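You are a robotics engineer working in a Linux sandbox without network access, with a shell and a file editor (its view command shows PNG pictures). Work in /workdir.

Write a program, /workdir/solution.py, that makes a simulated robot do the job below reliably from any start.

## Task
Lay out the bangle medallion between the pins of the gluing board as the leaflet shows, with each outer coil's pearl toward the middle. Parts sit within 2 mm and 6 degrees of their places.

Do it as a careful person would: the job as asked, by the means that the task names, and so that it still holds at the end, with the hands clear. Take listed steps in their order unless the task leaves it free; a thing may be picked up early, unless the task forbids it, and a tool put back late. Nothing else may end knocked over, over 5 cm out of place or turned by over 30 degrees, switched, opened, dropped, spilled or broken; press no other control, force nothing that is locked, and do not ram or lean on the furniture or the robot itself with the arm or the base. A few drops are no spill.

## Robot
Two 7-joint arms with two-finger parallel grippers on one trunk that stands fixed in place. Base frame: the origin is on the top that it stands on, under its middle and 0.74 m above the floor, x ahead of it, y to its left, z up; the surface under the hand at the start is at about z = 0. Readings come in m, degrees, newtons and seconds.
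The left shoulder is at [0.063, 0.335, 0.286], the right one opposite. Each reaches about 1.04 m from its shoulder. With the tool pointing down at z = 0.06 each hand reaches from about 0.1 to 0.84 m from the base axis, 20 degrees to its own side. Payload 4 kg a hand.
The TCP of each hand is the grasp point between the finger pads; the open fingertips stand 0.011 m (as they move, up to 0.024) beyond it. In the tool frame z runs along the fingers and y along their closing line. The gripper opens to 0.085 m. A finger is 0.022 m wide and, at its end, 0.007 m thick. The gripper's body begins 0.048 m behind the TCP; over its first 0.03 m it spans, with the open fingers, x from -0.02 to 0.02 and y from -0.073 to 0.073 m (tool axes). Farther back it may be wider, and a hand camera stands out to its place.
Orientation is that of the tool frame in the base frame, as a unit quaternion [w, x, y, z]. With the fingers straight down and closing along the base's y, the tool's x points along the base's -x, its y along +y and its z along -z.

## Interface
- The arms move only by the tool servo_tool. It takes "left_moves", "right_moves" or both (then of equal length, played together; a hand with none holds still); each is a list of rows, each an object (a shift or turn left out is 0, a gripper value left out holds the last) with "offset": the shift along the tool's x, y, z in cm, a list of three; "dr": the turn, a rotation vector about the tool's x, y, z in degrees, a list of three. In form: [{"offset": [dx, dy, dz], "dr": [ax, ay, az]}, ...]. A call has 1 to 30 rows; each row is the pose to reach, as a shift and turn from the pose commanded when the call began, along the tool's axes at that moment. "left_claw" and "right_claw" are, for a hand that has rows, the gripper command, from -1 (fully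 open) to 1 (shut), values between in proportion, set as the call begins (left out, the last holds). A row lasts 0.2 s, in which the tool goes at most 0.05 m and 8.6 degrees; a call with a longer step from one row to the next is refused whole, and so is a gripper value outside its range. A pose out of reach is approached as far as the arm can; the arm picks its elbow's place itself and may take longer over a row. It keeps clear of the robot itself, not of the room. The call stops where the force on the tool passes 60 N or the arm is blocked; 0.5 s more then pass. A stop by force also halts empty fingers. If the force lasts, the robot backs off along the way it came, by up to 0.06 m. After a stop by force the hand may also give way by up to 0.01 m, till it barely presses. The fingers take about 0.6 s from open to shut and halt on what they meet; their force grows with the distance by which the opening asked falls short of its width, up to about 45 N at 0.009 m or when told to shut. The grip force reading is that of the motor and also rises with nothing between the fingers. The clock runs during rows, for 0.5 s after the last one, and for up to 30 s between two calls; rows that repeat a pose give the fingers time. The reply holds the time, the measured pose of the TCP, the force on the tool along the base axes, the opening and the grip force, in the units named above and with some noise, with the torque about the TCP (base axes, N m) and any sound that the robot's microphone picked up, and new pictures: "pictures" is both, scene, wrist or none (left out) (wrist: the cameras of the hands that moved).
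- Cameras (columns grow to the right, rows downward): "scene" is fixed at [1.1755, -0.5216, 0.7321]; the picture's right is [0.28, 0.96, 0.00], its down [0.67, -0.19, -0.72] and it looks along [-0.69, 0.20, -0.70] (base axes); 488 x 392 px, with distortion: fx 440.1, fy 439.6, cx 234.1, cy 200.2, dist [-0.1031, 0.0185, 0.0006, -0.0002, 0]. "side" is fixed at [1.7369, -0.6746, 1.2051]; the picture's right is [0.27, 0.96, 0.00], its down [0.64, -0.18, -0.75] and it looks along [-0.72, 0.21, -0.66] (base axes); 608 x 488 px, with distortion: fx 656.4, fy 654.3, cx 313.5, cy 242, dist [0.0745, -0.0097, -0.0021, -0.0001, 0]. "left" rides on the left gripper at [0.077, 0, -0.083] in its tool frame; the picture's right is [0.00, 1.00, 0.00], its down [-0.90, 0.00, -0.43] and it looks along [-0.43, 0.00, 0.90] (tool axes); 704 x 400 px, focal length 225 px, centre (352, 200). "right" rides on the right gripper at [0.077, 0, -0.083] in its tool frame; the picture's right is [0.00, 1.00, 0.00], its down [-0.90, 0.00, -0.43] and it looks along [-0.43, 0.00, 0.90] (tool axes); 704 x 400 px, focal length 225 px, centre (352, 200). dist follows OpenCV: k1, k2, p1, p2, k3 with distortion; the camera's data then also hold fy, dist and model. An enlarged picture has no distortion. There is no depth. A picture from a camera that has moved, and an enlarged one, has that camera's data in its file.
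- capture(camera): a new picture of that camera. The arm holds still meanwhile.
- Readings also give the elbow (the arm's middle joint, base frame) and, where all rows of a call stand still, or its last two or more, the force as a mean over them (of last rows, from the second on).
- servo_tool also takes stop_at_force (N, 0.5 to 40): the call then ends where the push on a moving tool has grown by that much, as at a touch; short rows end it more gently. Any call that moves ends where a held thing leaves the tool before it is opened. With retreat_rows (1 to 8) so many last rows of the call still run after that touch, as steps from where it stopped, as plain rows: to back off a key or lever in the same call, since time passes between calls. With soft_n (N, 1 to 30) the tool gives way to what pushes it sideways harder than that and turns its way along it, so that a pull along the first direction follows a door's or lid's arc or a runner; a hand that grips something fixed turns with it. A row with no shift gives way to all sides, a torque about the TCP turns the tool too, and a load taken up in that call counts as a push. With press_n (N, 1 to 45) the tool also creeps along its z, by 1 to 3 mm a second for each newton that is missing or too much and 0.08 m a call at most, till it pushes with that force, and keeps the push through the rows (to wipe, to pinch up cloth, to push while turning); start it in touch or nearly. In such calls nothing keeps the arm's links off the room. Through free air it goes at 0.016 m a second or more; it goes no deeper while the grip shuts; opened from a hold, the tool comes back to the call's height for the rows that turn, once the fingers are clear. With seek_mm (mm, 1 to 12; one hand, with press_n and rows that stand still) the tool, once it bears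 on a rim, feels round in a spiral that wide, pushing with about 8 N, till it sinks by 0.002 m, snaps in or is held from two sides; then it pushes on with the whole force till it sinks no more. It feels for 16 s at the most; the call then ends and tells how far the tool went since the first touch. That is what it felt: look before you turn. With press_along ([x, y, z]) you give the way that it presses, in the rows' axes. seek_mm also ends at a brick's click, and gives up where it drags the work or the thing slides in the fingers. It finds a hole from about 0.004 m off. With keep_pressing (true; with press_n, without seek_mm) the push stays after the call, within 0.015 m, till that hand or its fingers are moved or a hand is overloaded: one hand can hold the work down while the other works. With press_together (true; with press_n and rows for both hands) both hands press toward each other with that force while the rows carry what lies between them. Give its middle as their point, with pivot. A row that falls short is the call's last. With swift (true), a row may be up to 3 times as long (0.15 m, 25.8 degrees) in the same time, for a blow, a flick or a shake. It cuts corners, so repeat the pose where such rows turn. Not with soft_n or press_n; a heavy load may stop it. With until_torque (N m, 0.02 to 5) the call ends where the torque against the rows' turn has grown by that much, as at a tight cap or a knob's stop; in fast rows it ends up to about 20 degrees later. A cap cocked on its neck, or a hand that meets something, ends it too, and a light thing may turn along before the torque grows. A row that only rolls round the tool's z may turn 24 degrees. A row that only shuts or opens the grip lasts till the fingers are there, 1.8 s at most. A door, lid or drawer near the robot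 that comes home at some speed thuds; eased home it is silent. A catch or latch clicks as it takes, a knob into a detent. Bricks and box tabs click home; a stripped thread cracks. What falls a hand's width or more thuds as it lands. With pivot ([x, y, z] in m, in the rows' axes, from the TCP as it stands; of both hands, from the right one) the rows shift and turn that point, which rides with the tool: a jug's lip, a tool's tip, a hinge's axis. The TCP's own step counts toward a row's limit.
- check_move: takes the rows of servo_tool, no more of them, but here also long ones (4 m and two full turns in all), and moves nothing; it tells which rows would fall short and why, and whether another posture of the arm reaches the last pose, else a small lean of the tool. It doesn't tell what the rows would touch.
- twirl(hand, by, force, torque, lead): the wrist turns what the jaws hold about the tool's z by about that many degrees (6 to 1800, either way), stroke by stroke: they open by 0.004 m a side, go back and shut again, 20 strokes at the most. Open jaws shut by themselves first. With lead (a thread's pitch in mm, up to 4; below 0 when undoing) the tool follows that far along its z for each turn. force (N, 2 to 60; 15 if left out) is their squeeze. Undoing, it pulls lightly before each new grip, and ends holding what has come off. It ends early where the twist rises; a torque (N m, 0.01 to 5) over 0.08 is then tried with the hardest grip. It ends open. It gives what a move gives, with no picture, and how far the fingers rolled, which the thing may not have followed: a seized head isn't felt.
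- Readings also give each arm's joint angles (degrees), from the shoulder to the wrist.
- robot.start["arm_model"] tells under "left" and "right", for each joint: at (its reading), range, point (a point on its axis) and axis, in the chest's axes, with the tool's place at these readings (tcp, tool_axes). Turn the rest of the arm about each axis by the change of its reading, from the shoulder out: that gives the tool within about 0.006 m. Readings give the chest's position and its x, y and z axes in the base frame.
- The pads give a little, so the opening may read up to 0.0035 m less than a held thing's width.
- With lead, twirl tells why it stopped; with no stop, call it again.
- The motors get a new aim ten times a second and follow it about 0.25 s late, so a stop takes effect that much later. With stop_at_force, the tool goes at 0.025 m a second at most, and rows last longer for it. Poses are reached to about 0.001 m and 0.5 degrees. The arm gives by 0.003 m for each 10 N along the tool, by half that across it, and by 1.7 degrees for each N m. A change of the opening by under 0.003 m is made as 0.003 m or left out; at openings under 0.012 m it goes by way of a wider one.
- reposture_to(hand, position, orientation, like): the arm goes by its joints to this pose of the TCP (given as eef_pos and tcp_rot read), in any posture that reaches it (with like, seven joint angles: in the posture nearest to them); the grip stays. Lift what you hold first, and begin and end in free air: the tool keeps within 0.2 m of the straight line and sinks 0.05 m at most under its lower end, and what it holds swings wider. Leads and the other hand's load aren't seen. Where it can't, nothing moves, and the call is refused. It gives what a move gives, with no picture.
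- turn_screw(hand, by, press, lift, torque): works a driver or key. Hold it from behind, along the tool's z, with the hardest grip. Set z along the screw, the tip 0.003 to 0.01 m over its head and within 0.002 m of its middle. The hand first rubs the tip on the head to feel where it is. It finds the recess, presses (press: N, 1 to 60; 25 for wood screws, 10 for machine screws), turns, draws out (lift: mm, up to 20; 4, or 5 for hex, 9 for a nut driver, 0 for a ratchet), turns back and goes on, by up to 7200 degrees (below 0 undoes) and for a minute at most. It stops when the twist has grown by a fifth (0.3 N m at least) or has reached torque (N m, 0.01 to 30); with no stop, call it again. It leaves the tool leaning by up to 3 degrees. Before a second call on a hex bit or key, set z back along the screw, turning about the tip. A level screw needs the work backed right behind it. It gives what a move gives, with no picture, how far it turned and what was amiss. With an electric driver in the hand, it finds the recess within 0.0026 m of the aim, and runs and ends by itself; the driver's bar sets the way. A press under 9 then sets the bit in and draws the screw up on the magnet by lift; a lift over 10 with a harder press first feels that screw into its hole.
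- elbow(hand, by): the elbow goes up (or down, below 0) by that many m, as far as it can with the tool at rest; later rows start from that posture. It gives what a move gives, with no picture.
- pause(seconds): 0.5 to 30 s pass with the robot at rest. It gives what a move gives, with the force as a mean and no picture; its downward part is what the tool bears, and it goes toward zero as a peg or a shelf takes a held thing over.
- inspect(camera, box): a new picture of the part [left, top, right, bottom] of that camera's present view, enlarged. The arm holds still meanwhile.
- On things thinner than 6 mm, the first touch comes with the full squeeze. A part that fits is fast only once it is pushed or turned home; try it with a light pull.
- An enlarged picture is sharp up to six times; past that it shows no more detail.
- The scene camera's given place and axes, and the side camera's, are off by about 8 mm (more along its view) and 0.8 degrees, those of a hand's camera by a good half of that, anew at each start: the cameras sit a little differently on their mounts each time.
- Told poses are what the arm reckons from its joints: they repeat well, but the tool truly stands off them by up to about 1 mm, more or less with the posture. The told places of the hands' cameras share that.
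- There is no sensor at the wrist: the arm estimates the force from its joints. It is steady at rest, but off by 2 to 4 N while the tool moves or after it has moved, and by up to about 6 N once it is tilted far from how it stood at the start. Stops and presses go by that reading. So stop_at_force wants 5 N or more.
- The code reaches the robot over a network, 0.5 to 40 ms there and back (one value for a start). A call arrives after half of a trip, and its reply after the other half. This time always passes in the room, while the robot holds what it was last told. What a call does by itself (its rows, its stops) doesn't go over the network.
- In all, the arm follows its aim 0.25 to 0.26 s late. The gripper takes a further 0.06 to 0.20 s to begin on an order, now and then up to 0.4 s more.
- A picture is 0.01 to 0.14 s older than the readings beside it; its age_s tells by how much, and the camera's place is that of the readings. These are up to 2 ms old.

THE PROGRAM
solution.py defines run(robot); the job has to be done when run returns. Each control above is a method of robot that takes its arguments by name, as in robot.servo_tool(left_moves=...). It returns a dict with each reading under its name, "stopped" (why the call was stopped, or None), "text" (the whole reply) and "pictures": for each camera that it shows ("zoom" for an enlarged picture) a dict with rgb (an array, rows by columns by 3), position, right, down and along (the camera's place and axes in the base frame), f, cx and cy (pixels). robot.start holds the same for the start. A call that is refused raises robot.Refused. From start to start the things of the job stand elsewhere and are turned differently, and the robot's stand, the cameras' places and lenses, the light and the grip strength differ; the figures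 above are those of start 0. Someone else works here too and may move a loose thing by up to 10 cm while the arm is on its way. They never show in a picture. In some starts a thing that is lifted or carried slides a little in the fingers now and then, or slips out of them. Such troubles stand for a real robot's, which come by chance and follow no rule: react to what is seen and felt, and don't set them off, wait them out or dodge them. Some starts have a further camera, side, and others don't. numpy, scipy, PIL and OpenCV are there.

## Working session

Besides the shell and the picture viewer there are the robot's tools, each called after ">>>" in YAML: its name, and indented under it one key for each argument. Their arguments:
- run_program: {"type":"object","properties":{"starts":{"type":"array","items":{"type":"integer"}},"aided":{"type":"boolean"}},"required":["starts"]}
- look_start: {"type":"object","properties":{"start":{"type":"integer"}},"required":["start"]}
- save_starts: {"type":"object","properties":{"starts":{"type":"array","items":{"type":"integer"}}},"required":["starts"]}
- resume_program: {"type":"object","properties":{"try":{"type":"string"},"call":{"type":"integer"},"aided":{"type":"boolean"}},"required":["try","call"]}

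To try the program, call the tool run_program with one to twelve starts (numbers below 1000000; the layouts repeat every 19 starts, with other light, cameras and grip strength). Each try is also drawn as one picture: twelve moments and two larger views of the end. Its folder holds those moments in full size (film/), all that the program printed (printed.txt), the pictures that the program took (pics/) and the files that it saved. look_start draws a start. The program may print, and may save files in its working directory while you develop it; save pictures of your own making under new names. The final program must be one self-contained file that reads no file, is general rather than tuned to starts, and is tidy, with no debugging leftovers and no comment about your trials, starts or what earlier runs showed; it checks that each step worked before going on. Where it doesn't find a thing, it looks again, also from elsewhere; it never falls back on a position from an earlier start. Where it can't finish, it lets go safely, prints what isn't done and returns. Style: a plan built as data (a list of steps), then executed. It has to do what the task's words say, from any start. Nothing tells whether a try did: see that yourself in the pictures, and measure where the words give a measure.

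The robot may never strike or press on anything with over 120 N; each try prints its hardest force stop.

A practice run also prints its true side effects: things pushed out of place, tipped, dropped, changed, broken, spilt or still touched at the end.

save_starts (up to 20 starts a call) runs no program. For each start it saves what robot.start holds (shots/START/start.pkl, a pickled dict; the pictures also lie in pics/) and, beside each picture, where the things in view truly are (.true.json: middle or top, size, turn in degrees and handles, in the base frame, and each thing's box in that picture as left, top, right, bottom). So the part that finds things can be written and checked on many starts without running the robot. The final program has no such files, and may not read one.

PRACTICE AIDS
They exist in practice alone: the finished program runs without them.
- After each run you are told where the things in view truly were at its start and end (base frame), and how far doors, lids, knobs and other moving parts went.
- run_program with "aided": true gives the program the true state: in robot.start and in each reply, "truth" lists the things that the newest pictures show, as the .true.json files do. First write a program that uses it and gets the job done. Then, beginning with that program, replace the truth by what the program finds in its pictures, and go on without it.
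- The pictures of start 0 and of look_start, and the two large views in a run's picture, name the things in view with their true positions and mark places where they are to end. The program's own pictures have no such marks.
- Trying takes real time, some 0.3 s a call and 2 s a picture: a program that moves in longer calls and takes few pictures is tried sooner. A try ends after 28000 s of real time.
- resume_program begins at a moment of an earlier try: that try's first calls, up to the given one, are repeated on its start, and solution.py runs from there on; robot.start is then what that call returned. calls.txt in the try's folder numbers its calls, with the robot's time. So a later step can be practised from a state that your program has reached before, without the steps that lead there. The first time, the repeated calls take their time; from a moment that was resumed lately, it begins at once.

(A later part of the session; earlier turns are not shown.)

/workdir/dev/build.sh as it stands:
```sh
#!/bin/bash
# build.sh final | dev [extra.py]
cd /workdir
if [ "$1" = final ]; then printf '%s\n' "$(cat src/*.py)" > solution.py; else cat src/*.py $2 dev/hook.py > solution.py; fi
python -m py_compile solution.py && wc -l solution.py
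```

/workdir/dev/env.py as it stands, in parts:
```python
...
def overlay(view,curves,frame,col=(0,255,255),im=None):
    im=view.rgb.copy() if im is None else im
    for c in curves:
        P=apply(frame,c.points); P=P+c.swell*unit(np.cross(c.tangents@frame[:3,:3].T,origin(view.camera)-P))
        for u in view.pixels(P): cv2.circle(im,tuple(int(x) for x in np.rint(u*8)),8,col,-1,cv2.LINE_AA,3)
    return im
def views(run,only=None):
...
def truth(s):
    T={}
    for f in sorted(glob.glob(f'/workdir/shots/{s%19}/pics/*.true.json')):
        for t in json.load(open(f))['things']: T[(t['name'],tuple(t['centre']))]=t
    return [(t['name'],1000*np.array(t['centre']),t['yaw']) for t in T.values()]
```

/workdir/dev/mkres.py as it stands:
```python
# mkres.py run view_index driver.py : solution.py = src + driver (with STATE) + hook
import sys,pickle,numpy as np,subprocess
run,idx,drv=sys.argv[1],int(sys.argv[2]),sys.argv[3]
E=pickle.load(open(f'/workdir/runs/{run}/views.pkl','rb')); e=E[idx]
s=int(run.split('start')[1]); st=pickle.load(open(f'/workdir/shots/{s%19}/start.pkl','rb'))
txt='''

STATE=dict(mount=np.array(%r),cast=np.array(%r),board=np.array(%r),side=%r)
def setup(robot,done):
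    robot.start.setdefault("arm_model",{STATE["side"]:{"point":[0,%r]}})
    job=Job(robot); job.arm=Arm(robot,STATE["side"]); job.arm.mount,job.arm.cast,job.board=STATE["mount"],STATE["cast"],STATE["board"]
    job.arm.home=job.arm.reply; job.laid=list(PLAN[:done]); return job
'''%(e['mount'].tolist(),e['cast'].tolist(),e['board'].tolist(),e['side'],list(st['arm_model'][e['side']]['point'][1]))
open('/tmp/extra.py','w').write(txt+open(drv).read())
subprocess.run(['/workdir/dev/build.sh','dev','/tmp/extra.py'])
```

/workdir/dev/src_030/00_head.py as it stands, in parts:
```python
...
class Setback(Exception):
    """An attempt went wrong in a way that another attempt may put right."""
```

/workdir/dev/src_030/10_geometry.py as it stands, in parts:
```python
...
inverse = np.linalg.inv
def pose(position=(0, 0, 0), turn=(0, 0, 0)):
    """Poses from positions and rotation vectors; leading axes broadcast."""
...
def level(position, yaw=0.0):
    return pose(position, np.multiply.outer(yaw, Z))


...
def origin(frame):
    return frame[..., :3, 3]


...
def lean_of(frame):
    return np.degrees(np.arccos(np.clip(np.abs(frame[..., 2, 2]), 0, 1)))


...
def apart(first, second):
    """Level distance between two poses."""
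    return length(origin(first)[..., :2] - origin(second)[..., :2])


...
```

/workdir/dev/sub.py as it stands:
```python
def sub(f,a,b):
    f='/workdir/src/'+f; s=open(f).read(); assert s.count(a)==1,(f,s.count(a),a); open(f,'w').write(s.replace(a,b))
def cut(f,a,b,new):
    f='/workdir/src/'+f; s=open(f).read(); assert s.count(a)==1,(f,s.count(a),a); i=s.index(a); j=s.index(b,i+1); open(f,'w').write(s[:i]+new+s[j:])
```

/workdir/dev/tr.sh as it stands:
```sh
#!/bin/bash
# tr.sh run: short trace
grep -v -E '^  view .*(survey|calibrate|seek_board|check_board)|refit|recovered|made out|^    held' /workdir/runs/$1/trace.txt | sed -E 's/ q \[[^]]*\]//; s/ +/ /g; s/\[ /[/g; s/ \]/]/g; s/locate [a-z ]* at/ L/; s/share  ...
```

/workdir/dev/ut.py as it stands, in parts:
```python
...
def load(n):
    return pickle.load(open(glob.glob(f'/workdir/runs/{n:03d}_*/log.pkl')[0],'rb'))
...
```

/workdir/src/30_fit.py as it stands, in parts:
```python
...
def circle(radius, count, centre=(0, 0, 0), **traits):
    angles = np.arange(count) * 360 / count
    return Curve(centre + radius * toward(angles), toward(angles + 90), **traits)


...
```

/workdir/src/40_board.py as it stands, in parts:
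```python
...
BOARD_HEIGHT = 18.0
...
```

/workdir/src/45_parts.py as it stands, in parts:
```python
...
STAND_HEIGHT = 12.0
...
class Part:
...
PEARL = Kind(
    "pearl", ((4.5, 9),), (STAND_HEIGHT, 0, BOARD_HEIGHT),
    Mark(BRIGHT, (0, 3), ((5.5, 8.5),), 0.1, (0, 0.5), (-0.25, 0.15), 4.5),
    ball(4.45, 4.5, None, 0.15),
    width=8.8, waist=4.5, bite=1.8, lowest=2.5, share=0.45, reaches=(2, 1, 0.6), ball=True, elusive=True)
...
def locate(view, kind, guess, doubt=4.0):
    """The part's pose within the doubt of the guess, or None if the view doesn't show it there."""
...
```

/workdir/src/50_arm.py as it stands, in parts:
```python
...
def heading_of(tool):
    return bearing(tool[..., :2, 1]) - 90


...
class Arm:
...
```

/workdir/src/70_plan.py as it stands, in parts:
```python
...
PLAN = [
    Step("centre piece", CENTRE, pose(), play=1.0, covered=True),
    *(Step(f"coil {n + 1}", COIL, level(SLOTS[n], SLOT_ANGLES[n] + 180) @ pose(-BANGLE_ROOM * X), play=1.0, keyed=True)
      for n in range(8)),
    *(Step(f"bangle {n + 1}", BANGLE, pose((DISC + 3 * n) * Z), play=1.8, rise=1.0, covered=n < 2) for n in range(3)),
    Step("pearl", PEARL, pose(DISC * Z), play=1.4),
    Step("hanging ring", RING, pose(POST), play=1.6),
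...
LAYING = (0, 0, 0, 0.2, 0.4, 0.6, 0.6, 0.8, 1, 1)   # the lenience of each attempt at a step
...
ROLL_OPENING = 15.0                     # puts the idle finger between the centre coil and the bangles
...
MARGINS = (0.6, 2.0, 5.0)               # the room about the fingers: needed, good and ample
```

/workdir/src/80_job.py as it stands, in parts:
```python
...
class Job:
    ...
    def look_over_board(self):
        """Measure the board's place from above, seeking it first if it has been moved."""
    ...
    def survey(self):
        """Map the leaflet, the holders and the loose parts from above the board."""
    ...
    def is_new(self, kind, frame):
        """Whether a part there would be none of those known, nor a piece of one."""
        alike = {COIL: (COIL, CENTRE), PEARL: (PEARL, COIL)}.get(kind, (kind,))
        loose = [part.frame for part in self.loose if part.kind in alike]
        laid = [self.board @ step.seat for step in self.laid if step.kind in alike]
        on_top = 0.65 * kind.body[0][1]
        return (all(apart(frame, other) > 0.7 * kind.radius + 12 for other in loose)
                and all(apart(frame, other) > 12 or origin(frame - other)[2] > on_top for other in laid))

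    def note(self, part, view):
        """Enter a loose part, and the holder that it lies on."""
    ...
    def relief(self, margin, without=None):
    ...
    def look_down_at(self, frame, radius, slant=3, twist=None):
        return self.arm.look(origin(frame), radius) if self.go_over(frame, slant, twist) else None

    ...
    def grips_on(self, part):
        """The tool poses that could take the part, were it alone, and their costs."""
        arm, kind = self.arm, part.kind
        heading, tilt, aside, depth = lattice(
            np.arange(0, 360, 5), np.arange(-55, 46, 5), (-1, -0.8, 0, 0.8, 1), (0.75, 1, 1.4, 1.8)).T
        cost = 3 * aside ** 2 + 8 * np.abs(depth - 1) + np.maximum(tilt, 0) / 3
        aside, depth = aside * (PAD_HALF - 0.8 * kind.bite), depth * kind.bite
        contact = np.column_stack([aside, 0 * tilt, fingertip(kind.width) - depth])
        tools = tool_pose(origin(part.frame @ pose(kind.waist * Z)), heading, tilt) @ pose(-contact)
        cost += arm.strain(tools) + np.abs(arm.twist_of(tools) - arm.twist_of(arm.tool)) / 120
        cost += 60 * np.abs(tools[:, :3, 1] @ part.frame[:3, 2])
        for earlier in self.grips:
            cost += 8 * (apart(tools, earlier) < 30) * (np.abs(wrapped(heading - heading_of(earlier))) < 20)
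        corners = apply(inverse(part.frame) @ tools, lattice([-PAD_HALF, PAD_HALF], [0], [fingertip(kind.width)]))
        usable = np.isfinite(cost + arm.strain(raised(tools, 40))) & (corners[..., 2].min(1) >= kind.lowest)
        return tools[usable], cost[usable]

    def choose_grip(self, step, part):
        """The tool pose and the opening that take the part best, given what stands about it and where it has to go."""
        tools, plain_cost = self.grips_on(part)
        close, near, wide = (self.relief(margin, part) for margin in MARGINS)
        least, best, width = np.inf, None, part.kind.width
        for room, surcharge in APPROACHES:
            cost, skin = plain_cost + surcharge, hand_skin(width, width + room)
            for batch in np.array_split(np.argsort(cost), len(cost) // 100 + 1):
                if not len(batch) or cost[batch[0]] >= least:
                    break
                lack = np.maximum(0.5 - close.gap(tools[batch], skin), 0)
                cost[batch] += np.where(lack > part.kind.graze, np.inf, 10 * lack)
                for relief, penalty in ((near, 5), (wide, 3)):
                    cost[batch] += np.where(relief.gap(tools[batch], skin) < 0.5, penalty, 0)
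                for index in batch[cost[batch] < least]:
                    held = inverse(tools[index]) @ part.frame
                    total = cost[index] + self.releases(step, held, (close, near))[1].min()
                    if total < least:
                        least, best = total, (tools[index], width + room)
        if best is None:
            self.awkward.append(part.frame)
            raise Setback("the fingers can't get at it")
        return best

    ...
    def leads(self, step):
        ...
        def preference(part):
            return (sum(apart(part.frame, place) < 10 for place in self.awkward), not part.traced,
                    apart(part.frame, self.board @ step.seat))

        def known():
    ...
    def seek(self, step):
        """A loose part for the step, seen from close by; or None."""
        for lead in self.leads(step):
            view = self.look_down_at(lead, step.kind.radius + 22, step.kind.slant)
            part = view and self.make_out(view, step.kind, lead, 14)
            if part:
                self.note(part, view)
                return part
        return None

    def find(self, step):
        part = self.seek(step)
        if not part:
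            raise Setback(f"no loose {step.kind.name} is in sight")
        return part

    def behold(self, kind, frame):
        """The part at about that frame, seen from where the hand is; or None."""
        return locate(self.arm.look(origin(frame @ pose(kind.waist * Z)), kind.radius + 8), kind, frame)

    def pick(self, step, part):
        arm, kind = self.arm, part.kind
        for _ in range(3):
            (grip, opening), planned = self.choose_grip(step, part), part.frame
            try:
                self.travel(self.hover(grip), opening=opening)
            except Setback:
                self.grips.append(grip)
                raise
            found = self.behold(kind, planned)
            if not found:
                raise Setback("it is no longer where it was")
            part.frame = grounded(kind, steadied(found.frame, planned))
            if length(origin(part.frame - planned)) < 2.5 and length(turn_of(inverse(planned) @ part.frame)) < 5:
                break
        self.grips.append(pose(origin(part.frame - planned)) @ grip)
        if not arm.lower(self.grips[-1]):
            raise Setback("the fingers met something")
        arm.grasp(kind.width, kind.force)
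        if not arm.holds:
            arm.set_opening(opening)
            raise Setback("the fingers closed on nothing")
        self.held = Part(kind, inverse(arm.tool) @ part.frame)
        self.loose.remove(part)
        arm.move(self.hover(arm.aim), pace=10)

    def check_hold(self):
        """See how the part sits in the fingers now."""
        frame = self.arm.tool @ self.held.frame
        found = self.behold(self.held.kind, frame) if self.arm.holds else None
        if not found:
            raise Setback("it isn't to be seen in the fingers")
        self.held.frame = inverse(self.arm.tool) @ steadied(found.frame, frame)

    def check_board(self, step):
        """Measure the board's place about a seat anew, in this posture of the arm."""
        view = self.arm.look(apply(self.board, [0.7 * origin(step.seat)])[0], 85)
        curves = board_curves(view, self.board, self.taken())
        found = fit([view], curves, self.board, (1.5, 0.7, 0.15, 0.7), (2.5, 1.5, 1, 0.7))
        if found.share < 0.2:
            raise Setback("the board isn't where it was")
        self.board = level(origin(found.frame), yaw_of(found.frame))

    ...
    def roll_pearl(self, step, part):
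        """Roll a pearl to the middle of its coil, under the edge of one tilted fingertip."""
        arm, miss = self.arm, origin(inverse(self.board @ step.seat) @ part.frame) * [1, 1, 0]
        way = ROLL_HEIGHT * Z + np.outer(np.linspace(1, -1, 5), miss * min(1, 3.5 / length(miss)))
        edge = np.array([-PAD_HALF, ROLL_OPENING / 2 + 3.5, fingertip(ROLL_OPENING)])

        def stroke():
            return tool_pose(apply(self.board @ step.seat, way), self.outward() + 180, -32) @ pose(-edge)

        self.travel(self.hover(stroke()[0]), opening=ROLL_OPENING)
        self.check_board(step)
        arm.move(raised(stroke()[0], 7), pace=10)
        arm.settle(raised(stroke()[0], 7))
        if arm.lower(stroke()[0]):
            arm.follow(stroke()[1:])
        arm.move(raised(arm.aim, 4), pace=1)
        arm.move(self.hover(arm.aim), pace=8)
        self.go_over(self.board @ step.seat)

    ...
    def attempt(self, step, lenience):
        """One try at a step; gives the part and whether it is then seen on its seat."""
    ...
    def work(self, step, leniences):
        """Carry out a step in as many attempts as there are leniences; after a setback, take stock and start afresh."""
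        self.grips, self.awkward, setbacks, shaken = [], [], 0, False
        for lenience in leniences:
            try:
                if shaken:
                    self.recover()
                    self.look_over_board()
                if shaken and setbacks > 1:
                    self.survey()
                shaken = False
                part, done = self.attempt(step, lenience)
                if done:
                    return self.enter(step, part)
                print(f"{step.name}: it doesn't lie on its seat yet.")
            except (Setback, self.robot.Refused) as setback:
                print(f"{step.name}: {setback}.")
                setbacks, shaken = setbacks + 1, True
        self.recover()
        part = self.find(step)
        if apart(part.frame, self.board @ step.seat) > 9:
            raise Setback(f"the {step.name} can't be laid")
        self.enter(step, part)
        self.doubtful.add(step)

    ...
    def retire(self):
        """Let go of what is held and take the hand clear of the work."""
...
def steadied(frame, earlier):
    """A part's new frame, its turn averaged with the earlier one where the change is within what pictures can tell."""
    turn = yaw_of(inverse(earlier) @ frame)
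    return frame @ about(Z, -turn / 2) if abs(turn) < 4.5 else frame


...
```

```bash
cd /workdir/dev; cat > t78.py <<'EOF'
from env import *
ims=[]
for run,n in (('020_start36',110),('021_start17',14),('034_start61',14),('018_start36',121),('020_start37',112),('034_start61',137)):
    v=views(run,lambda k,e:k==n)[n]; f=[f for f in v.e['fits'] if f['kind']=='pearl' and f['frame'] is not None][0]['frame']
    print(run,origin(f),[c for nm,c,_ in truth(int(run.split('start')[1])) if nm=='loose pearl'])
    ims.append(cv2.resize(overlay(v,[circle(10,24)],f),(528,300)))
cv2.imwrite('a.png',np.vstack([np.hstack(ims[:3]),np.hstack(ims[3:])])[...,::-1])
EOF
python3 t78.py
```

```text
020_start36 [ 445.82 -253.11   11.98] [array([ 445., -253.,   17.])]
021_start17 [ 445.1  -253.7    11.99] [array([ 445., -253.,   17.])]
034_start61 [ 414.49 -177.82   12.  ] []
018_start36 [ 387.57 -201.67   12.  ] [array([ 445., -253.,   17.])]
020_start37 [322.39 350.72  12.  ] [array([323., 351.,  17.])]
034_start61 [ 402.6  -307.36   12.01] []
```

View /workdir/dev/a.png

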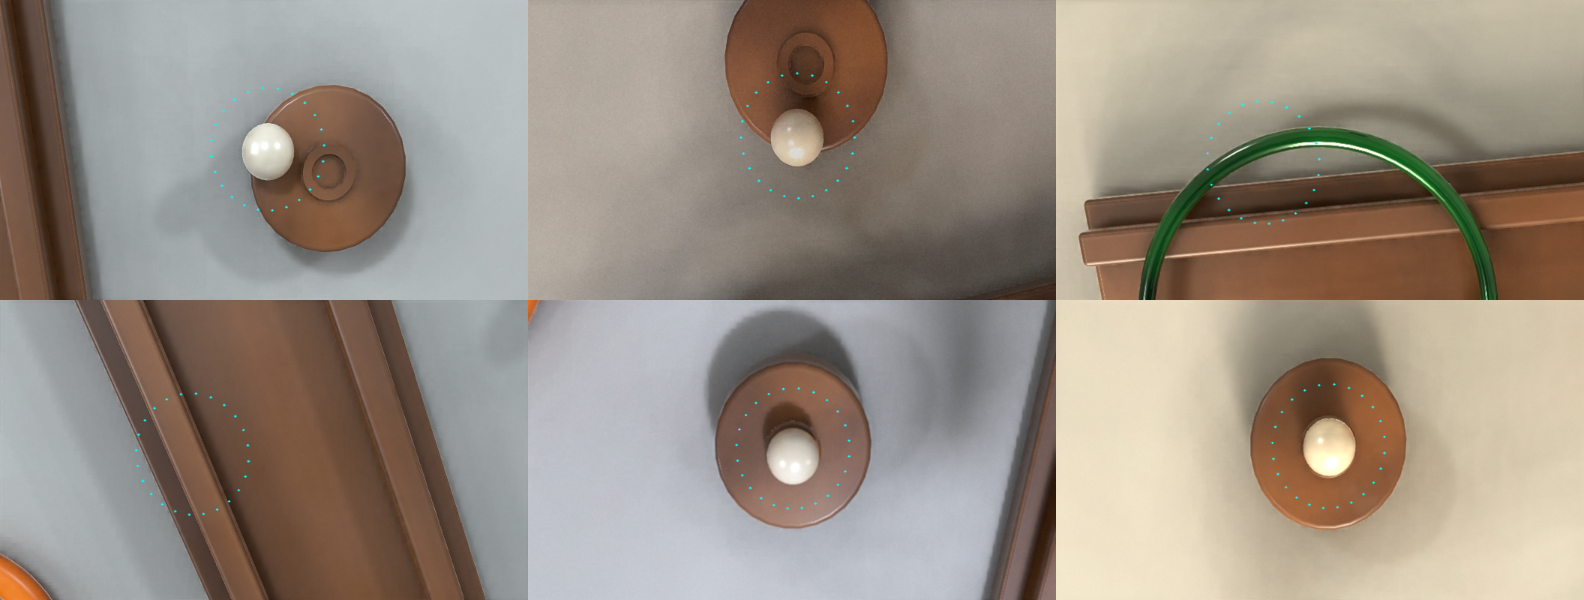

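```bash
cd /workdir/dev; cat > e.py <<'EOF'
from sub import *
sub('80_job.py','''            if part:
                self.note(part, view)
                return part
        return None
''','''            if part:
                if part.kind is PEARL and origin(part.frame)[2] < BOARD_HEIGHT - 2:
                    part.frame = self.sound(part.frame, view)
                self.note(part, view)
                return part
        return None

    def sound(self, pearl, view):
        """A pearl's frame on its stand or on the table, whichever a second, slanting view bears out."""
        other, sight = self.look_down_at(pearl, 25, 30), origin(pearl - view.camera) + PEARL.waist * Z
        for height in (STAND_HEIGHT, 0) if other else ():
            guess = pose(sight * (height - origin(pearl)[2]) / sight[2]) @ pearl
            found = locate(other, PEARL, guess)
            if found and apart(found.frame, guess) < 3:
                return guess
        return pearl
''')
sub('80_job.py','''            if not found:
                raise Setback("it is no longer where it was")
''','''            if not found:
                part.traced = False
                raise Setback("it is no longer where it was")
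''')
cut('80_job.py','    def check_hold(self):','    def check_board','''    def check_hold(self):
        """See how the part sits in the fingers now. A ball may lie too dark there; the feel of it then has to do."""
        frame = self.arm.tool @ self.held.frame
        found = self.arm.holds and self.behold(self.held.kind, frame)
        if found:
            self.held.frame = inverse(self.arm.tool) @ steadied(found.frame, frame)
        elif not (self.arm.holds and self.held.kind.ball):
            raise Setback("it isn't to be seen in the fingers")

''')
sub('80_job.py','on_top = 0.65 * kind.body[0][1]','on_top = 0.65 * kind.body[0][1] + 0.15 * lean_of(frame)')
sub('80_job.py','''        """Carry out a step in as many attempts as there are leniences; after a setback, take stock and start afresh."""
        self.grips, self.awkward, setbacks, shaken = [], [], 0, False
        for lenience in leniences:
''','''        """Carry out a step, judging each result by the next lenience; after a setback, take stock and start afresh."""
        self.grips, self.awkward, setbacks, shaken = [], [], 0, False
        while leniences and setbacks < MOST_SETBACKS:
''')
sub('80_job.py','''self.attempt(step, lenience)
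''','''self.attempt(step, leniences[0])
''')
sub('80_job.py','''seat yet.")
''','''seat yet.")
                leniences = leniences[1:]
''')
sub('70_plan.py','play=1.4','play=1.15')
sub('70_plan.py','''
ROLL_OPENING''','''
MOST_SETBACKS = 10                      # in one step
ROLL_OPENING''')
EOF
python3 e.py; grep -n "def lean_of" -A3 ../src/10_geometry.py; python3 t76.py 2>&1 | head -8; cd ..; dev/build.sh dev; grep -n -A40 '== pearl' runs/036_start82/trace.txt | cut -c1-200 | head -70
```

```text
42:def lean_of(frame):
43-    return np.degrees(np.arccos(np.clip(np.abs(frame[..., 2, 2]), 0, 1)))
44-
45-
[421, 422, 424, 426, 431, 434, 435, 437, 438, 441, 442, 444, 445, 447, 452, 453, 455, 456, 459, 460, 462, 463, 465, 468]
377 None
401 None
424 None
447 None
Traceback (most recent call last):
  File "/workdir/dev/t76.py", line 22, in <module>
    cv2.imwrite('a.png',np.vstack(ims[:3])[...,::-1])
1636 solution.py
422:== pearl
423-  view 148 look_down_at c436 t475 p[ 617.2 -294.7   94.1] h110 tw105 lean0 wr571 q [ 15  46  22  80 -18  57 -60] F [-1.5 -2.1 -0.3] op 85.0/0
424-    locate pearl at [ 640.1 -358.3   12. ] yaw -0.0 lean 0.0 moved [-0.3 -0.2  0. ] 0.0 share 1.00/72 TRUTH d[0.1 0.7] z0
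425-    made out [ 640.06 -358.32   12.      0.      0.     -0.  ] cpu 0.4
426-  grip p[ 640.1 -358.3   39.4] h105 tw107 lean0 wr585 op 21.8 held [-0.   0.  27.4] cpu 0.4
427-  view 149 pick c438 t478 p[ 640.3 -357.9   72.6] h105 tw107 lean0 wr591 q [  8  51  22  75 -20  58 -58] F [-1.2 -1.4 -0.2] op 21.8/0
428-    locate pearl at [ 640.6 -358.5   12. ] yaw -0.0 lean 0.0 moved [ 0.6 -0.2 -0. ] 0.0 share 0.99/71 TRUTH d[0.6 0.5] z-0
429-    lower True err [0.1 0.3 0.4] F [-0.1  0.6  0.6]
430-    picked op 9.0/29 [ 0.2  0.2 27.9]
431-    STOPPED stopped in row 7 (right hand): the held thing left the tool; the commanded pose is now the measured one p[ 532.2 -487.    76.4] h89 tw107 lean0 wr506 goal p[ 532.5 -486.3   75.9] h89 t
432-!! place the arm stopped short (stopped in row 7 (right hand): the held thing left the tool; the commanded pose is now the measured one)
433-  recovered
434-  view 150 look_down_at c448 t489 p[ 520.  -418.7  100.2] h100 tw110 lean0 wr483 q [  4  36  23 100 -18  48 -52] F [-2.3 -2.6 -0.1] op 85.0/0
435-    refit [ 531.22 -486.11   17.12] -135.36 share 0.88/199
436-  view 151 look_down_at c450 t490 p[ 520.2 -418.9  100.1] h100 tw110 lean0 wr484 q [  4  36  23 100 -19  48 -52] F [-1.5 -3.1  0.5] op 85.0/0
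437-    locate pearl at [ 528.  -488.6   18. ] yaw 0.0 lean 0.0 moved [-4.4 -2.2  0. ] 0.0 share 0.93/67 TRUTH d[-0.   0.4] z2 tilt 134
438-    made out [ 527.98 -488.56   18.      0.      0.      0.  ] cpu 1.0
439-  view 152 check_board c451 t490 p[ 521.1 -419.3  100.1] h100 tw110 lean0 wr485 q [  4  36  23 100 -19  48 -52] F [-1.5 -3.1  0.5] op 85.0/0
440-    board [ 531.57 -486.29   17.91] -135.32 share 0.90/188
441-  view 153 measure c452 t490 p[ 521.1 -419.3  100.1] h100 tw110 lean0 wr485 q [  4  36  23 100 -19  48 -52] F [-1.5 -3.1  0.5] op 85.0/0
442-    locate pearl at [ 528.  -488.6   18. ] yaw 0.0 lean 0.0 moved [ 0. -0.  0.] 0.0 share 0.94/68 TRUTH d[0.  0.4] z2 tilt 134
443-  seated pearl False [ 4.1 -0.9 -1.1] lean 0.0 
444-  view 154 check_board c454 t494 p[ 528.2 -477.1   74.7] h162 tw178 lean32 wr331 q [-12  33   7 129  13 -14 -15] F [ 0.9 -0.7 -0.6] op 14.8/0
445-    board [ 531.2  -486.63   17.88] -135.26 share 0.69/168
446-    lower True err [-0.2  0.2  0.5] F [1.1 0.5 4.7]
447-  view 155 check_board c468 t516 p[ 465.6 -463.8  100.6] h160 tw177 lean0 wr443 q [-18  31   0 107   1  42  -3] F [-1.4  0.6  0.8] op 84.6/0
448-    board [ 531.35 -486.42   18.18] -135.34 share 0.91/220
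449-  view 156 measure c469 t516 p[ 465.6 -463.8  100.7] h160 tw177 lean0 wr443 q [-18  31   0 107   1  42  -3] F [-1.4  0.6  0.8] op 84.6/0
450-    locate pearl at [ 529.9 -487.3   19.1] yaw -135.3 lean 0.0 moved [-1.3 -0.6  0. ] 0.0 share 1.00/72 TRUTH d[-0.1 -0.3] z1 tilt 170
451-  seated pearl False [ 1.6 -0.4 -0.3] lean 0.0 
452-  view 157 look_down_at c471 t517 p[ 465.5 -464.7  101.2] h160 tw177 lean0 wr443 q [-19  31  -1 107   0  42  -2] F [-2.1 -0.4  0.9] op 84.6/0
453-    locate pearl at [ 529.7 -487.7   19.1] yaw -135.3 lean 0.0 moved [-0.2 -0.4  0. ] 0.0 share 0.99/71 TRUTH d[-0.3 -0.7] z1 tilt 170
454-    made out [ 529.72 -487.67   19.1     0.     -0.   -135.26] cpu 0.5
455-  view 158 check_board c472 t517 p[ 465.5 -464.6  101.2] h160 tw177 lean0 wr443 q [-19  31  -1 107   0  42  -2] F [-2.1 -0.4  0.9] op 84.6/0
456-    board [ 531.48 -486.21   18.01] -135.31 share 0.91/221
457-  view 159 measure c473 t517 p[ 465.5 -464.6  101.1] h160 tw177 lean0 wr443 q [-19  31  -1 107   0  42  -2] F [-2.1 -0.4  0.9] op 84.6/0
458-    locate pearl at [ 530.  -487.1   19.1] yaw -135.3 lean 0.0 moved [0.2 0.6 0. ] 0.0 share 0.99/71 TRUTH d[-0.  -0.1] z1 tilt 170
459-  seated pearl False [ 1.7 -0.5 -0.1] lean 0.0 
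460-  view 160 check_board c475 t520 p[ 528.9 -475.3   74.6] h162 tw178 lean32 wr331 q [-16  33   2 129   2 -14  -3] F [-0.3 -2.5  0.1] op 15.2/0
461-    board [ 531.41 -485.8    17.93] -135.22 share 0.70/170
462-    lower True err [-0.2  0.1  0.7] F [-0.4 -0.1  3.4]
--
626:== pearl
627-  view 216 look_down_at c614 t647 p[ 531.4 -418.7  101.2] h90 tw100 lean0 wr495 q [  2  37  20  97 -16  48 -66] F [ 1.1 -0.4  0.3] op 85.0/0
628-    locate pearl at [ 531.1 -484.8   19.5] yaw -135.3 lean 0.0 moved [-0.7  2.5  0. ] 0.0 share 1.00/72 TRUTH d[0.1 1.2] z1 tilt 167
629-    made out [ 531.1  -484.75   19.49   -0.      0.   -135.3 ] cpu 0.6
630-  view 217 check_board c615 t647 p[ 531.5 -419.2  101. ] h90 tw100 lean0 wr495 q [  2  37  20  97 -16  48 -66] F [ 1.1 -0.4  0.3] op 85.0/0
631-    board [ 531.56 -486.32   17.9 ] -135.33 share 0.97/110
632-  view 218 measure c616 t647 p[ 531.5 -419.2  101. ] h90 tw100 lean0 wr495 q [  2  37  20  97 -16  48 -66] F [ 1.1 -0.4  0.3] op 85.0/0
633-    locate pearl at [ 531.2 -485.7   19.5] yaw -135.3 lean 0.0 moved [ 0.1 -1.   0. ] 0.0 share 1.00/72 TRUTH d[0.2 0.3] z2 tilt 167
634-  seated pearl True [-0.2 -0.6  0.4] lean 0.0 
635-== hanging ring
636-  view 219 look_down_at c618 t649 p[ 480.6 -481.8  100.1] h80 tw99 lean0 wr464 q [ -5  34  23 104 -18  45 -64] F [-0.2 -2.5  0.2] op 85.0/0
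637-    locate hanging ring at [ 469.6 -548.6   18.5] yaw -135.3 lean 0.0 moved [1.3 0.3 0.6] -0.0 share 0.73/132 TRUTH d[0.6 0.4] z1
638-    locate hanging ring at [ 469.6 -548.6   18.6] yaw -0.0 lean 0.0 moved [1.3 0.2 0.6] -0.0 share 0.73/131 TRUTH d[0.6 0.4] z1
639-    made out [ 469.62 -548.58   18.52    0.      0.   -135.34] cpu 0.9
640-  view 220 check_board c619 t649 p[ 480.9 -481.6   99.6] h80 tw99 lean0 wr464 q [ -5  34  23 104 -18  45 -64] F [-0.2 -2.5  0.2] op 85.0/0
641-    board [ 531.64 -487.38   18.05] -135.38 share 0.98/107
642-  view 221 measure c620 t649 p[ 480.9 -481.6   99.6] h80 tw99 lean0 wr464 q [ -5  34  23 104 -18  45 -64] F [-0.2 -2.5  0.2] op 85.0/0
643-    locate hanging ring at [ 469.6 -548.5   18. ] yaw -135.4 lean 0.0 moved [ 0.   0.1 -0.5] -0.0 share 0.87/157 TRUTH d[0.6 0.5] z-0
644-  seated hanging ring True [-1.9 -0.1 -0.1] lean 0.0 
645-== pompom
646-  view 222 look_down_at c622 t653 p[ 580.3 -360.8   99.9] h100 tw103 lean0 wr536 q [  7  41  18  88 -14  53 -65] F [-0.2 -2.5  0.9] op 85.0/0
647-    locate pompom at [ 591.1 -424.8   18.1] yaw -135.4 lean 0.0 moved [-1.5  2.5  0.1] 0.0 share 0.99/71 TRUTH d[0.1 0.2] z0
648-    made out [ 591.09 -424.78   18.15   -0.     -0.   -135.38] cpu 0.2
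649-  view 223 check_board c623 t653 p[ 580.3 -360.8  100. ] h100 tw103 lean0 wr536 q [  7  41  18  88 -14  53 -65] F [-0.2 -2.5  0.9] op 85.0/0
650-    board [ 531.42 -485.9    17.89] -135.28 share 1.00/89
651-  view 224 measure c624 t653 p[ 580.3 -360.8  100. ] h100 tw103 lean0 wr536 q [  7  41  18  88 -14  53 -65] F [-0.2 -2.5  0.9] op 85.0/0
652-    locate pompom at [ 591.  -424.9   18.3] yaw -135.4 lean 0.0 moved [-0.  -0.1  0.2] 0.0 share 0.99/71 TRUTH d[0.  0.1] z0
653-  seated pompom True [ 0.3 -1.4  0.4] lean 0.0 
```

```bash
cd /workdir/dev; python3 - <<'EOF'
import glob
P=sorted(int(f.split('/')[-1].split('_')[0]) for f in glob.glob('/workdir/runs/035_start82/pics/*.png') if not f.split('/')[-1].startswith('000'))
C=[l.split()[0] for l in open('/workdir/runs/035_start82/calls.txt') if 'inspect' in l or 'capture' in l]
print(len(P),len(C),dict(zip(P,C))[505])
P=sorted(int(f.split('/')[-1].split('_')[0]) for f in glob.glob('/workdir/runs/035_start81/pics/*.png') if not f.split('/')[-1].startswith('000'))
C=[l.split()[0] for l in open('/workdir/runs/035_start81/calls.txt') if 'inspect' in l or 'capture' in l]
print(len(P),len(C),dict(zip(P,C))[375])
EOF
cat > x5.py <<'EOF'
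def run(robot):
    job=setup(robot,12)
    job.stands=[level([640,-358,0])]
    job.look_over_board(); job.survey()
    job.work(PLAN[12],LAYING)
    job.retire()
EOF
python3 mkres.py 036_start82 150 x5.py
```

```text
274 274 460
367 367 337
1649 solution.py
```

>>> resume_program:
  try: "035_start82"
  call: 460
  aided: true

```text
start 82: the program ran to its end; ended at 814 s after 248 calls; force stops 0; side effects: none; picture: runs/037_start82/film.png
truly, at the start (base frame, m): pink centre piece middle [0.438, -0.384, 0.006], turned 126.0 degrees; pearl coil middle [0.708, -0.509, 0.005], turned -61.0 degrees; pearl coil middle [0.798, -0.505, 0.005], turned -178.0 degrees; pearl coil middle [0.66, -0.56, 0.005], turned -130.0 degrees; pearl coil middle [0.723, -0.575, 0.005], turned -53.0 degrees; pearl coil middle [0.607, -0.605, 0.005], turned 103.0 degrees; pearl coil middle [0.652, -0.655, 0.005], turned -117.0 degrees; pearl coil middle [0.449, -0.65, 0.005], turned 157.0 degrees; pearl coil middle [0.667, -0.713, 0.005], turned 32.0 degrees; thin bangle middle [0.404, -0.232, 0.018], turned 141.0 degrees; thin bangle middle [0.342, -0.308, 0.018], turned 141.0 degrees; thin bangle middle [0.28, -0.384, 0.018], turned 141.0 degrees; hanging ring middle [0.309, -0.479, 0.004], turned -16.0 degrees; tight pompom middle [0.517, -0.689, 0.017], turned 109.0 degrees; gluing board middle [0.532, -0.486, 0.016], turned 135.0 degrees; medallion leaflet middle [0.247, -0.657, 0.133], turned 139.0 degrees
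truly, at the end (base frame, m): pink centre piece middle [0.532, -0.486, 0.024], turned 125.0 degrees; pearl coil middle [0.581, -0.487, 0.023], turned 1.0 degrees; pearl coil middle [0.497, -0.451, 0.023], turned 133.0 degrees; pearl coil middle [0.566, -0.522, 0.023], turned -48.0 degrees; pearl coil middle [0.567, -0.452, 0.023], turned 47.0 degrees; pearl coil middle [0.532, -0.536, 0.023], turned -91.0 degrees; pearl coil middle [0.532, -0.437, 0.023], turned 92.0 degrees; pearl coil middle [0.497, -0.521, 0.023], turned -135.0 degrees; pearl coil middle [0.482, -0.486, 0.023], turned 180.0 degrees; thin bangle middle [0.532, -0.487, 0.027], turned 103.0 degrees; thin bangle middle [0.531, -0.486, 0.021], turned 118.0 degrees; thin bangle middle [0.533, -0.486, 0.024], turned 127.0 degrees; loose pearl middle [0.625, -0.382, 0.005], turned 75.0 degrees; hanging ring middle [0.309, -0.479, 0.004], turned -16.0 degrees; tight pompom middle [0.517, -0.689, 0.017], turned 109.0 degrees; pearl stand middle [0.64, -0.358, 0.007], turned 114.0 degrees
pearl: the fingers can't get at it.
pearl: the fingers can't get at it.
pearl: the fingers can't get at it.
pearl: the fingers can't get at it.
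pearl: the fingers can't get at it.
pearl: the fingers can't get at it.
pearl: the fingers can't get at it.
pearl: the fingers can't get at it.
pearl: the fingers can't get at it.
pearl: the fingers can't get at it.
Traceback (most recent call last):
  File "solution.py", line 1646, in run
    try: _run(_Proxy(robot))
         ~~~~^^^^^^^^^^^^^^^
  File "solution.py", line 1544, in run
    job.work(PLAN[12],LAYING)
    ~~~~~~~~^^^^^^^^^^^^^^^^^
  File "solution.py", line 1633, in _l
    _STEP[0]=step.name; _say('==',step.name); return _work(self,step,strict)
                                                     ~~~~~^^^^^^^^^^^^^^^^^^
  File "solution.py", line 1464, in work
    raise Setback(f"the {step.name} can't be laid")
<run_path>.Setback: the pearl can't be laid

real 209 s, 119 pictures
```

```bash
cd /workdir; W=170 dev/tr.sh 037_start82 | head -30; ls runs/037_start82
```

```text
 view 0 down c2 t483 p[473.9 -521.2 100.5] h-150 tw234 lean0 F [-0.7 -2.2 1.4] op 85.0/0
survey cpu 6.4 pe(756,-755,12) ha(308,-478,0) po(516,-689,0) leaflet ([302.0, -582.0, 0.0, 0.0, 0.0, 50.0], 0) rests 0
== pearl
 view 9 down c18 t503 p[732 -729.2 71.7] h130 tw157 lean20 F [-0.1 -1.7 1.5] op 85.0/0
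survey cpu 6.2 pe(755,-755,12) ha(310,-478,0) po(517,-689,0) leaflet ([302.0, -582.0, 0.0, 0.0, 0.0, 50.0], 0) rests 0
 view 18 down c35 t530 p[732.6 -727 71.9] h130 tw157 lean20 F [0.6 -2.2 0.1] op 85.0/0
 view 19 down c37 t535 p[732.1 -728.1 72] h130 tw157 lean20 F [0.3 -1.8 0.2] op 85.0/0
 view 20 down c39 t540 p[441.6 -404.2 98.8] h150 tw160 lean0 F [-0.7 -0.7 -0.8] op 85.0/0
  L [500.1 -454.6 18] yaw -0.0 lean 0.0 moved [-0.9 -15.6 0] 0.0 0.97/70 
  L [500.1 -454.6 18] yaw -0.0 lean 0.0 moved [-0.9 -15.6 0] 0.0 0.97/70 
 view 21 down c41 t544 p[353.1 -161.6 93.4] h-170 tw159 lean0 F [0 -2.4 1] op 85.0/0
 view 22 down c43 t546 p[386.1 -152 93.3] h-170 tw161 lean0 F [-0.7 -0.8 0.1] op 85.0/0
 view 23 down c45 t551 p[479.4 -440.1 98.6] h150 tw164 lean0 F [0.1 -1.2 0.8] op 85.0/0
 view 24 down c47 t554 p[559.4 -359.3 92.9] h160 tw162 lean0 F [-1.9 -4.3 1.3] op 85.0/0
  L [625.2 -382.3 12] yaw 0.0 lean 0.0 moved [1.8 0.4 -0] 0.0 0.74/53 T d[0.2 -0.3] z15 tilt 42
  L [625.2 -382.3 12] yaw 0.0 lean 0.0 moved [1.8 0.4 -0] 0.0 0.74/53 T d[0.2 -0.3] z15 tilt 42
  L [624.8 -381.9 0] yaw -0.0 lean 0.0 moved [1.4 0.8 0] -0.0 0.92/66 T d[-0.2 0.1] z3 tilt 42
 view 25 down c49 t557 p[630.3 -382.5 59.4] h180 tw185 lean0 F [-0.9 -2.4 0.8] op 85.0/0
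  L [631.6 -382.3 12] yaw -0.0 lean 0.0 moved [6.5 0.1 -0] 0.0 0.61/44 T d[6.6 -0.3] z15 tilt 42
  L [624.7 -381.8 0] yaw -0.0 lean 0.0 moved [-0.1 0.1 0] 0.0 0.88/63 T d[-0.3 0.2] z3 tilt 42
!! choose_grip the fingers can't get at it
!! pick the fingers can't get at it
 view 26 down c53 t561 p[464.4 -475.7 99.8] h170 tw190 lean0 F [-1.3 -0.4 0.5] op 85.0/0
 view 27 down c55 t563 p[556.4 -381.6 80.8] h180 tw185 lean0 F [-1.5 -1.7 0.9] op 85.0/0
  L [624.6 -381.7 0] yaw -0.0 lean 0.0 moved [-0.2 0.2 0] 0.0 0.99/71 T d[-0.4 0.3] z3 tilt 42
 view 28 down c57 t565 p[630.8 -381.2 59.9] h180 tw185 lean0 F [-1.5 -0.8 0.7] op 85.0/0
  L [631.3 -381.8 12] yaw -0.0 lean 0.0 moved [6.2 0.3 -0] 0.0 0.72/52 T d[6.3 0.2] z15 tilt 42
  L [624.3 -381.4 0] yaw -0.0 lean 0.0 moved [-0.3 0.3 0] 0.0 0.89/64 T d[-0.7 0.6] z3 tilt 42
!! choose_grip the fingers can't get at it
!! pick the fingers can't get at it
calls.txt
film
film.png
moves.pkl
pics
printed.txt
solution.py
trace.txt
views.pkl
```

```bash
cd /workdir/dev; cat > e.py <<'EOF'
from sub import *
sub('80_job.py','(-1, -0.8, 0, 0.8, 1), (0.75, 1, 1.4, 1.8)).T','np.linspace(-1, 1, 11), (0.75, 1, 1.4, 1.8)).T')
EOF
python3 e.py; cat > t79.py <<'EOF'
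from env import *
st=pickle.load(open('/workdir/shots/6/start.pkl','rb'))
class R: start=st
e=pickle.load(open('/workdir/runs/037_start82/views.pkl','rb'))[27]
j=Job(R); j.arm=Arm(R,'right'); j.board=e['board']; j.laid=list(PLAN[:12]); j.stands=[level([640,-358,0])]
j.leaflet=(level([302,-582,0],50),0)
for P in ([624.6,-381.7,0],[622,-386,0],[628,-378,0],[640,-358,12]):
    p=Part(PEARL,level(P),True); j.loose=[p]; t=time.process_time()
    try: g,o=j.choose_grip(PLAN[12],p); print(origin(g),heading_of(g),lean_of(g),o,origin(inverse(g)@p.frame),time.process_time()-t)
    except Setback as s: print(s,time.process_time()-t)
EOF
python3 t79.py; sed -n '/def choose_grip/,/def choose_release/p' ../src/80_job.py | tail -12
```

```text
the fingers can't get at it 0.89522585
the fingers can't get at it 0.75208388
the fingers can't get at it 0.7233370799999999
[ 640.   -358.     39.44] -260.0 0.0 21.8 [ 0.    0.   27.44] 1.0682869889999997
                    cost[batch] += np.where(relief.gap(tools[batch], skin) < 0.5, penalty, 0)
                for index in batch[cost[batch] < least]:
                    held = inverse(tools[index]) @ part.frame
                    total = cost[index] + self.releases(step, held, (close, near))[1].min()
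                    if total < least:
                        least, best = total, (tools[index], width + room)
        if best is None:
            self.awkward.append(part.frame)
            raise Setback("the fingers can't get at it")
        return best

    def choose_release(self, step):
```

```bash
cd /workdir/dev; cat > e.py <<'EOF'
from sub import *
sub('80_job.py','np.linspace(-1, 1, 11), (0.75','np.linspace(-1, 1, 9), (0.75')
sub('80_job.py','''        close, near, wide = (self.relief(margin, part) for margin in MARGINS)
''','''        daring = 0.4 * min(self.refusals(part), 3)
        close, near, wide = (self.relief(margin - daring, part) for margin in MARGINS)
''')
sub('80_job.py','''    def choose_grip(self''','''    def refusals(self, part):
        """How often the present step has found no room for the fingers at this part."""
        return sum(apart(part.frame, place) < 10 for place in self.awkward)

    def choose_grip(self''')
sub('80_job.py','''            return (sum(apart(part.frame, place) < 10 for place in self.awkward), not part.traced,
                    apart(part.frame, self.board @ step.seat))
''','''            return self.refusals(part), not part.traced, apart(part.frame, self.board @ step.seat)
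''')
EOF
python3 e.py; sed -i 's/for P in (/for P in ([624.6,-381.7,0],[624.6,-381.7,0],[624.6,-381.7,0],/' t79.py; python3 t79.py;  python3 mkres.py 036_start82 150 x5.py
```

```text
the fingers can't get at it 0.73391509
[ 626.14 -379.87   27.44] -130.00000000000003 0.0 13.8 [-2.39 -0.   27.44] 0.6367818699999999
[ 626.14 -379.87   27.44] -130.00000000000003 0.0 13.8 [-2.39 -0.   27.44] 0.6225299
[ 626.14 -379.87   27.44] -130.00000000000003 0.0 13.8 [-2.39 -0.   27.44] 0.6104181100000003
[ 627.07 -380.93   27.44] -135.0 0.0 21.8 [-7.17  0.   27.44] 0.44246881999999976
[ 626.46 -379.83   27.44] -130.00000000000003 0.0 13.8 [ 2.39  0.   27.44] 0.5901296799999995
[ 640.   -358.     39.44] -260.0 0.0 21.8 [ 0.    0.   27.44] 0.9534284779999993
1653 solution.py
```

>>> resume_program:
  try: "035_start82"
  call: 460
  aided: true

```text
start 82: the program ran to its end; ended at 590 s after 96 calls; force stops 0; side effects: none; picture: runs/038_start82/film.png
truly, at the start (base frame, m): pink centre piece middle [0.438, -0.384, 0.006], turned 126.0 degrees; pearl coil middle [0.708, -0.509, 0.005], turned -61.0 degrees; pearl coil middle [0.798, -0.505, 0.005], turned -178.0 degrees; pearl coil middle [0.66, -0.56, 0.005], turned -130.0 degrees; pearl coil middle [0.723, -0.575, 0.005], turned -53.0 degrees; pearl coil middle [0.607, -0.605, 0.005], turned 103.0 degrees; pearl coil middle [0.652, -0.655, 0.005], turned -117.0 degrees; pearl coil middle [0.449, -0.65, 0.005], turned 157.0 degrees; pearl coil middle [0.667, -0.713, 0.005], turned 32.0 degrees; thin bangle middle [0.404, -0.232, 0.018], turned 141.0 degrees; thin bangle middle [0.342, -0.308, 0.018], turned 141.0 degrees; thin bangle middle [0.28, -0.384, 0.018], turned 141.0 degrees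; hanging ring middle [0.309, -0.479, 0.004], turned -16.0 degrees; tight pompom middle [0.517, -0.689, 0.017], turned 109.0 degrees; gluing board middle [0.532, -0.486, 0.016], turned 135.0 degrees; medallion leaflet middle [0.247, -0.657, 0.133], turned 139.0 degrees
truly, at the end (base frame, m): pink centre piece middle [0.532, -0.486, 0.024], turned 125.0 degrees; pearl coil middle [0.581, -0.487, 0.023], turned 1.0 degrees; pearl coil middle [0.497, -0.451, 0.023], turned 133.0 degrees; pearl coil middle [0.566, -0.522, 0.023], turned -48.0 degrees; pearl coil middle [0.567, -0.452, 0.023], turned 47.0 degrees; pearl coil middle [0.532, -0.536, 0.023], turned -91.0 degrees; pearl coil middle [0.532, -0.437, 0.023], turned 92.0 degrees; pearl coil middle [0.497, -0.521, 0.023], turned -135.0 degrees; pearl coil middle [0.482, -0.486, 0.023], turned 180.0 degrees; thin bangle middle [0.532, -0.487, 0.027], turned 103.0 degrees; thin bangle middle [0.531, -0.486, 0.021], turned 118.0 degrees; thin bangle middle [0.533, -0.486, 0.024], turned 127.0 degrees; loose pearl middle [0.532, -0.486, 0.024], turned 58.0 degrees; hanging ring middle [0.309, -0.479, 0.004], turned -16.0 degrees; tight pompom middle [0.517, -0.689, 0.017], turned 109.0 degrees; gluing board middle [0.532, -0.487, 0.016], turned 135.0 degrees
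pearl: the fingers can't get at it.
pearl: the fingers can't get at it.
real 55 s, 42 pictures
```

```bash
cd /workdir; dev/build.sh final; awk 'length>120' solution.py; cp solution.py dev/final_v3.py; cp -r src dev/src_038
```

```text
1534 solution.py
```

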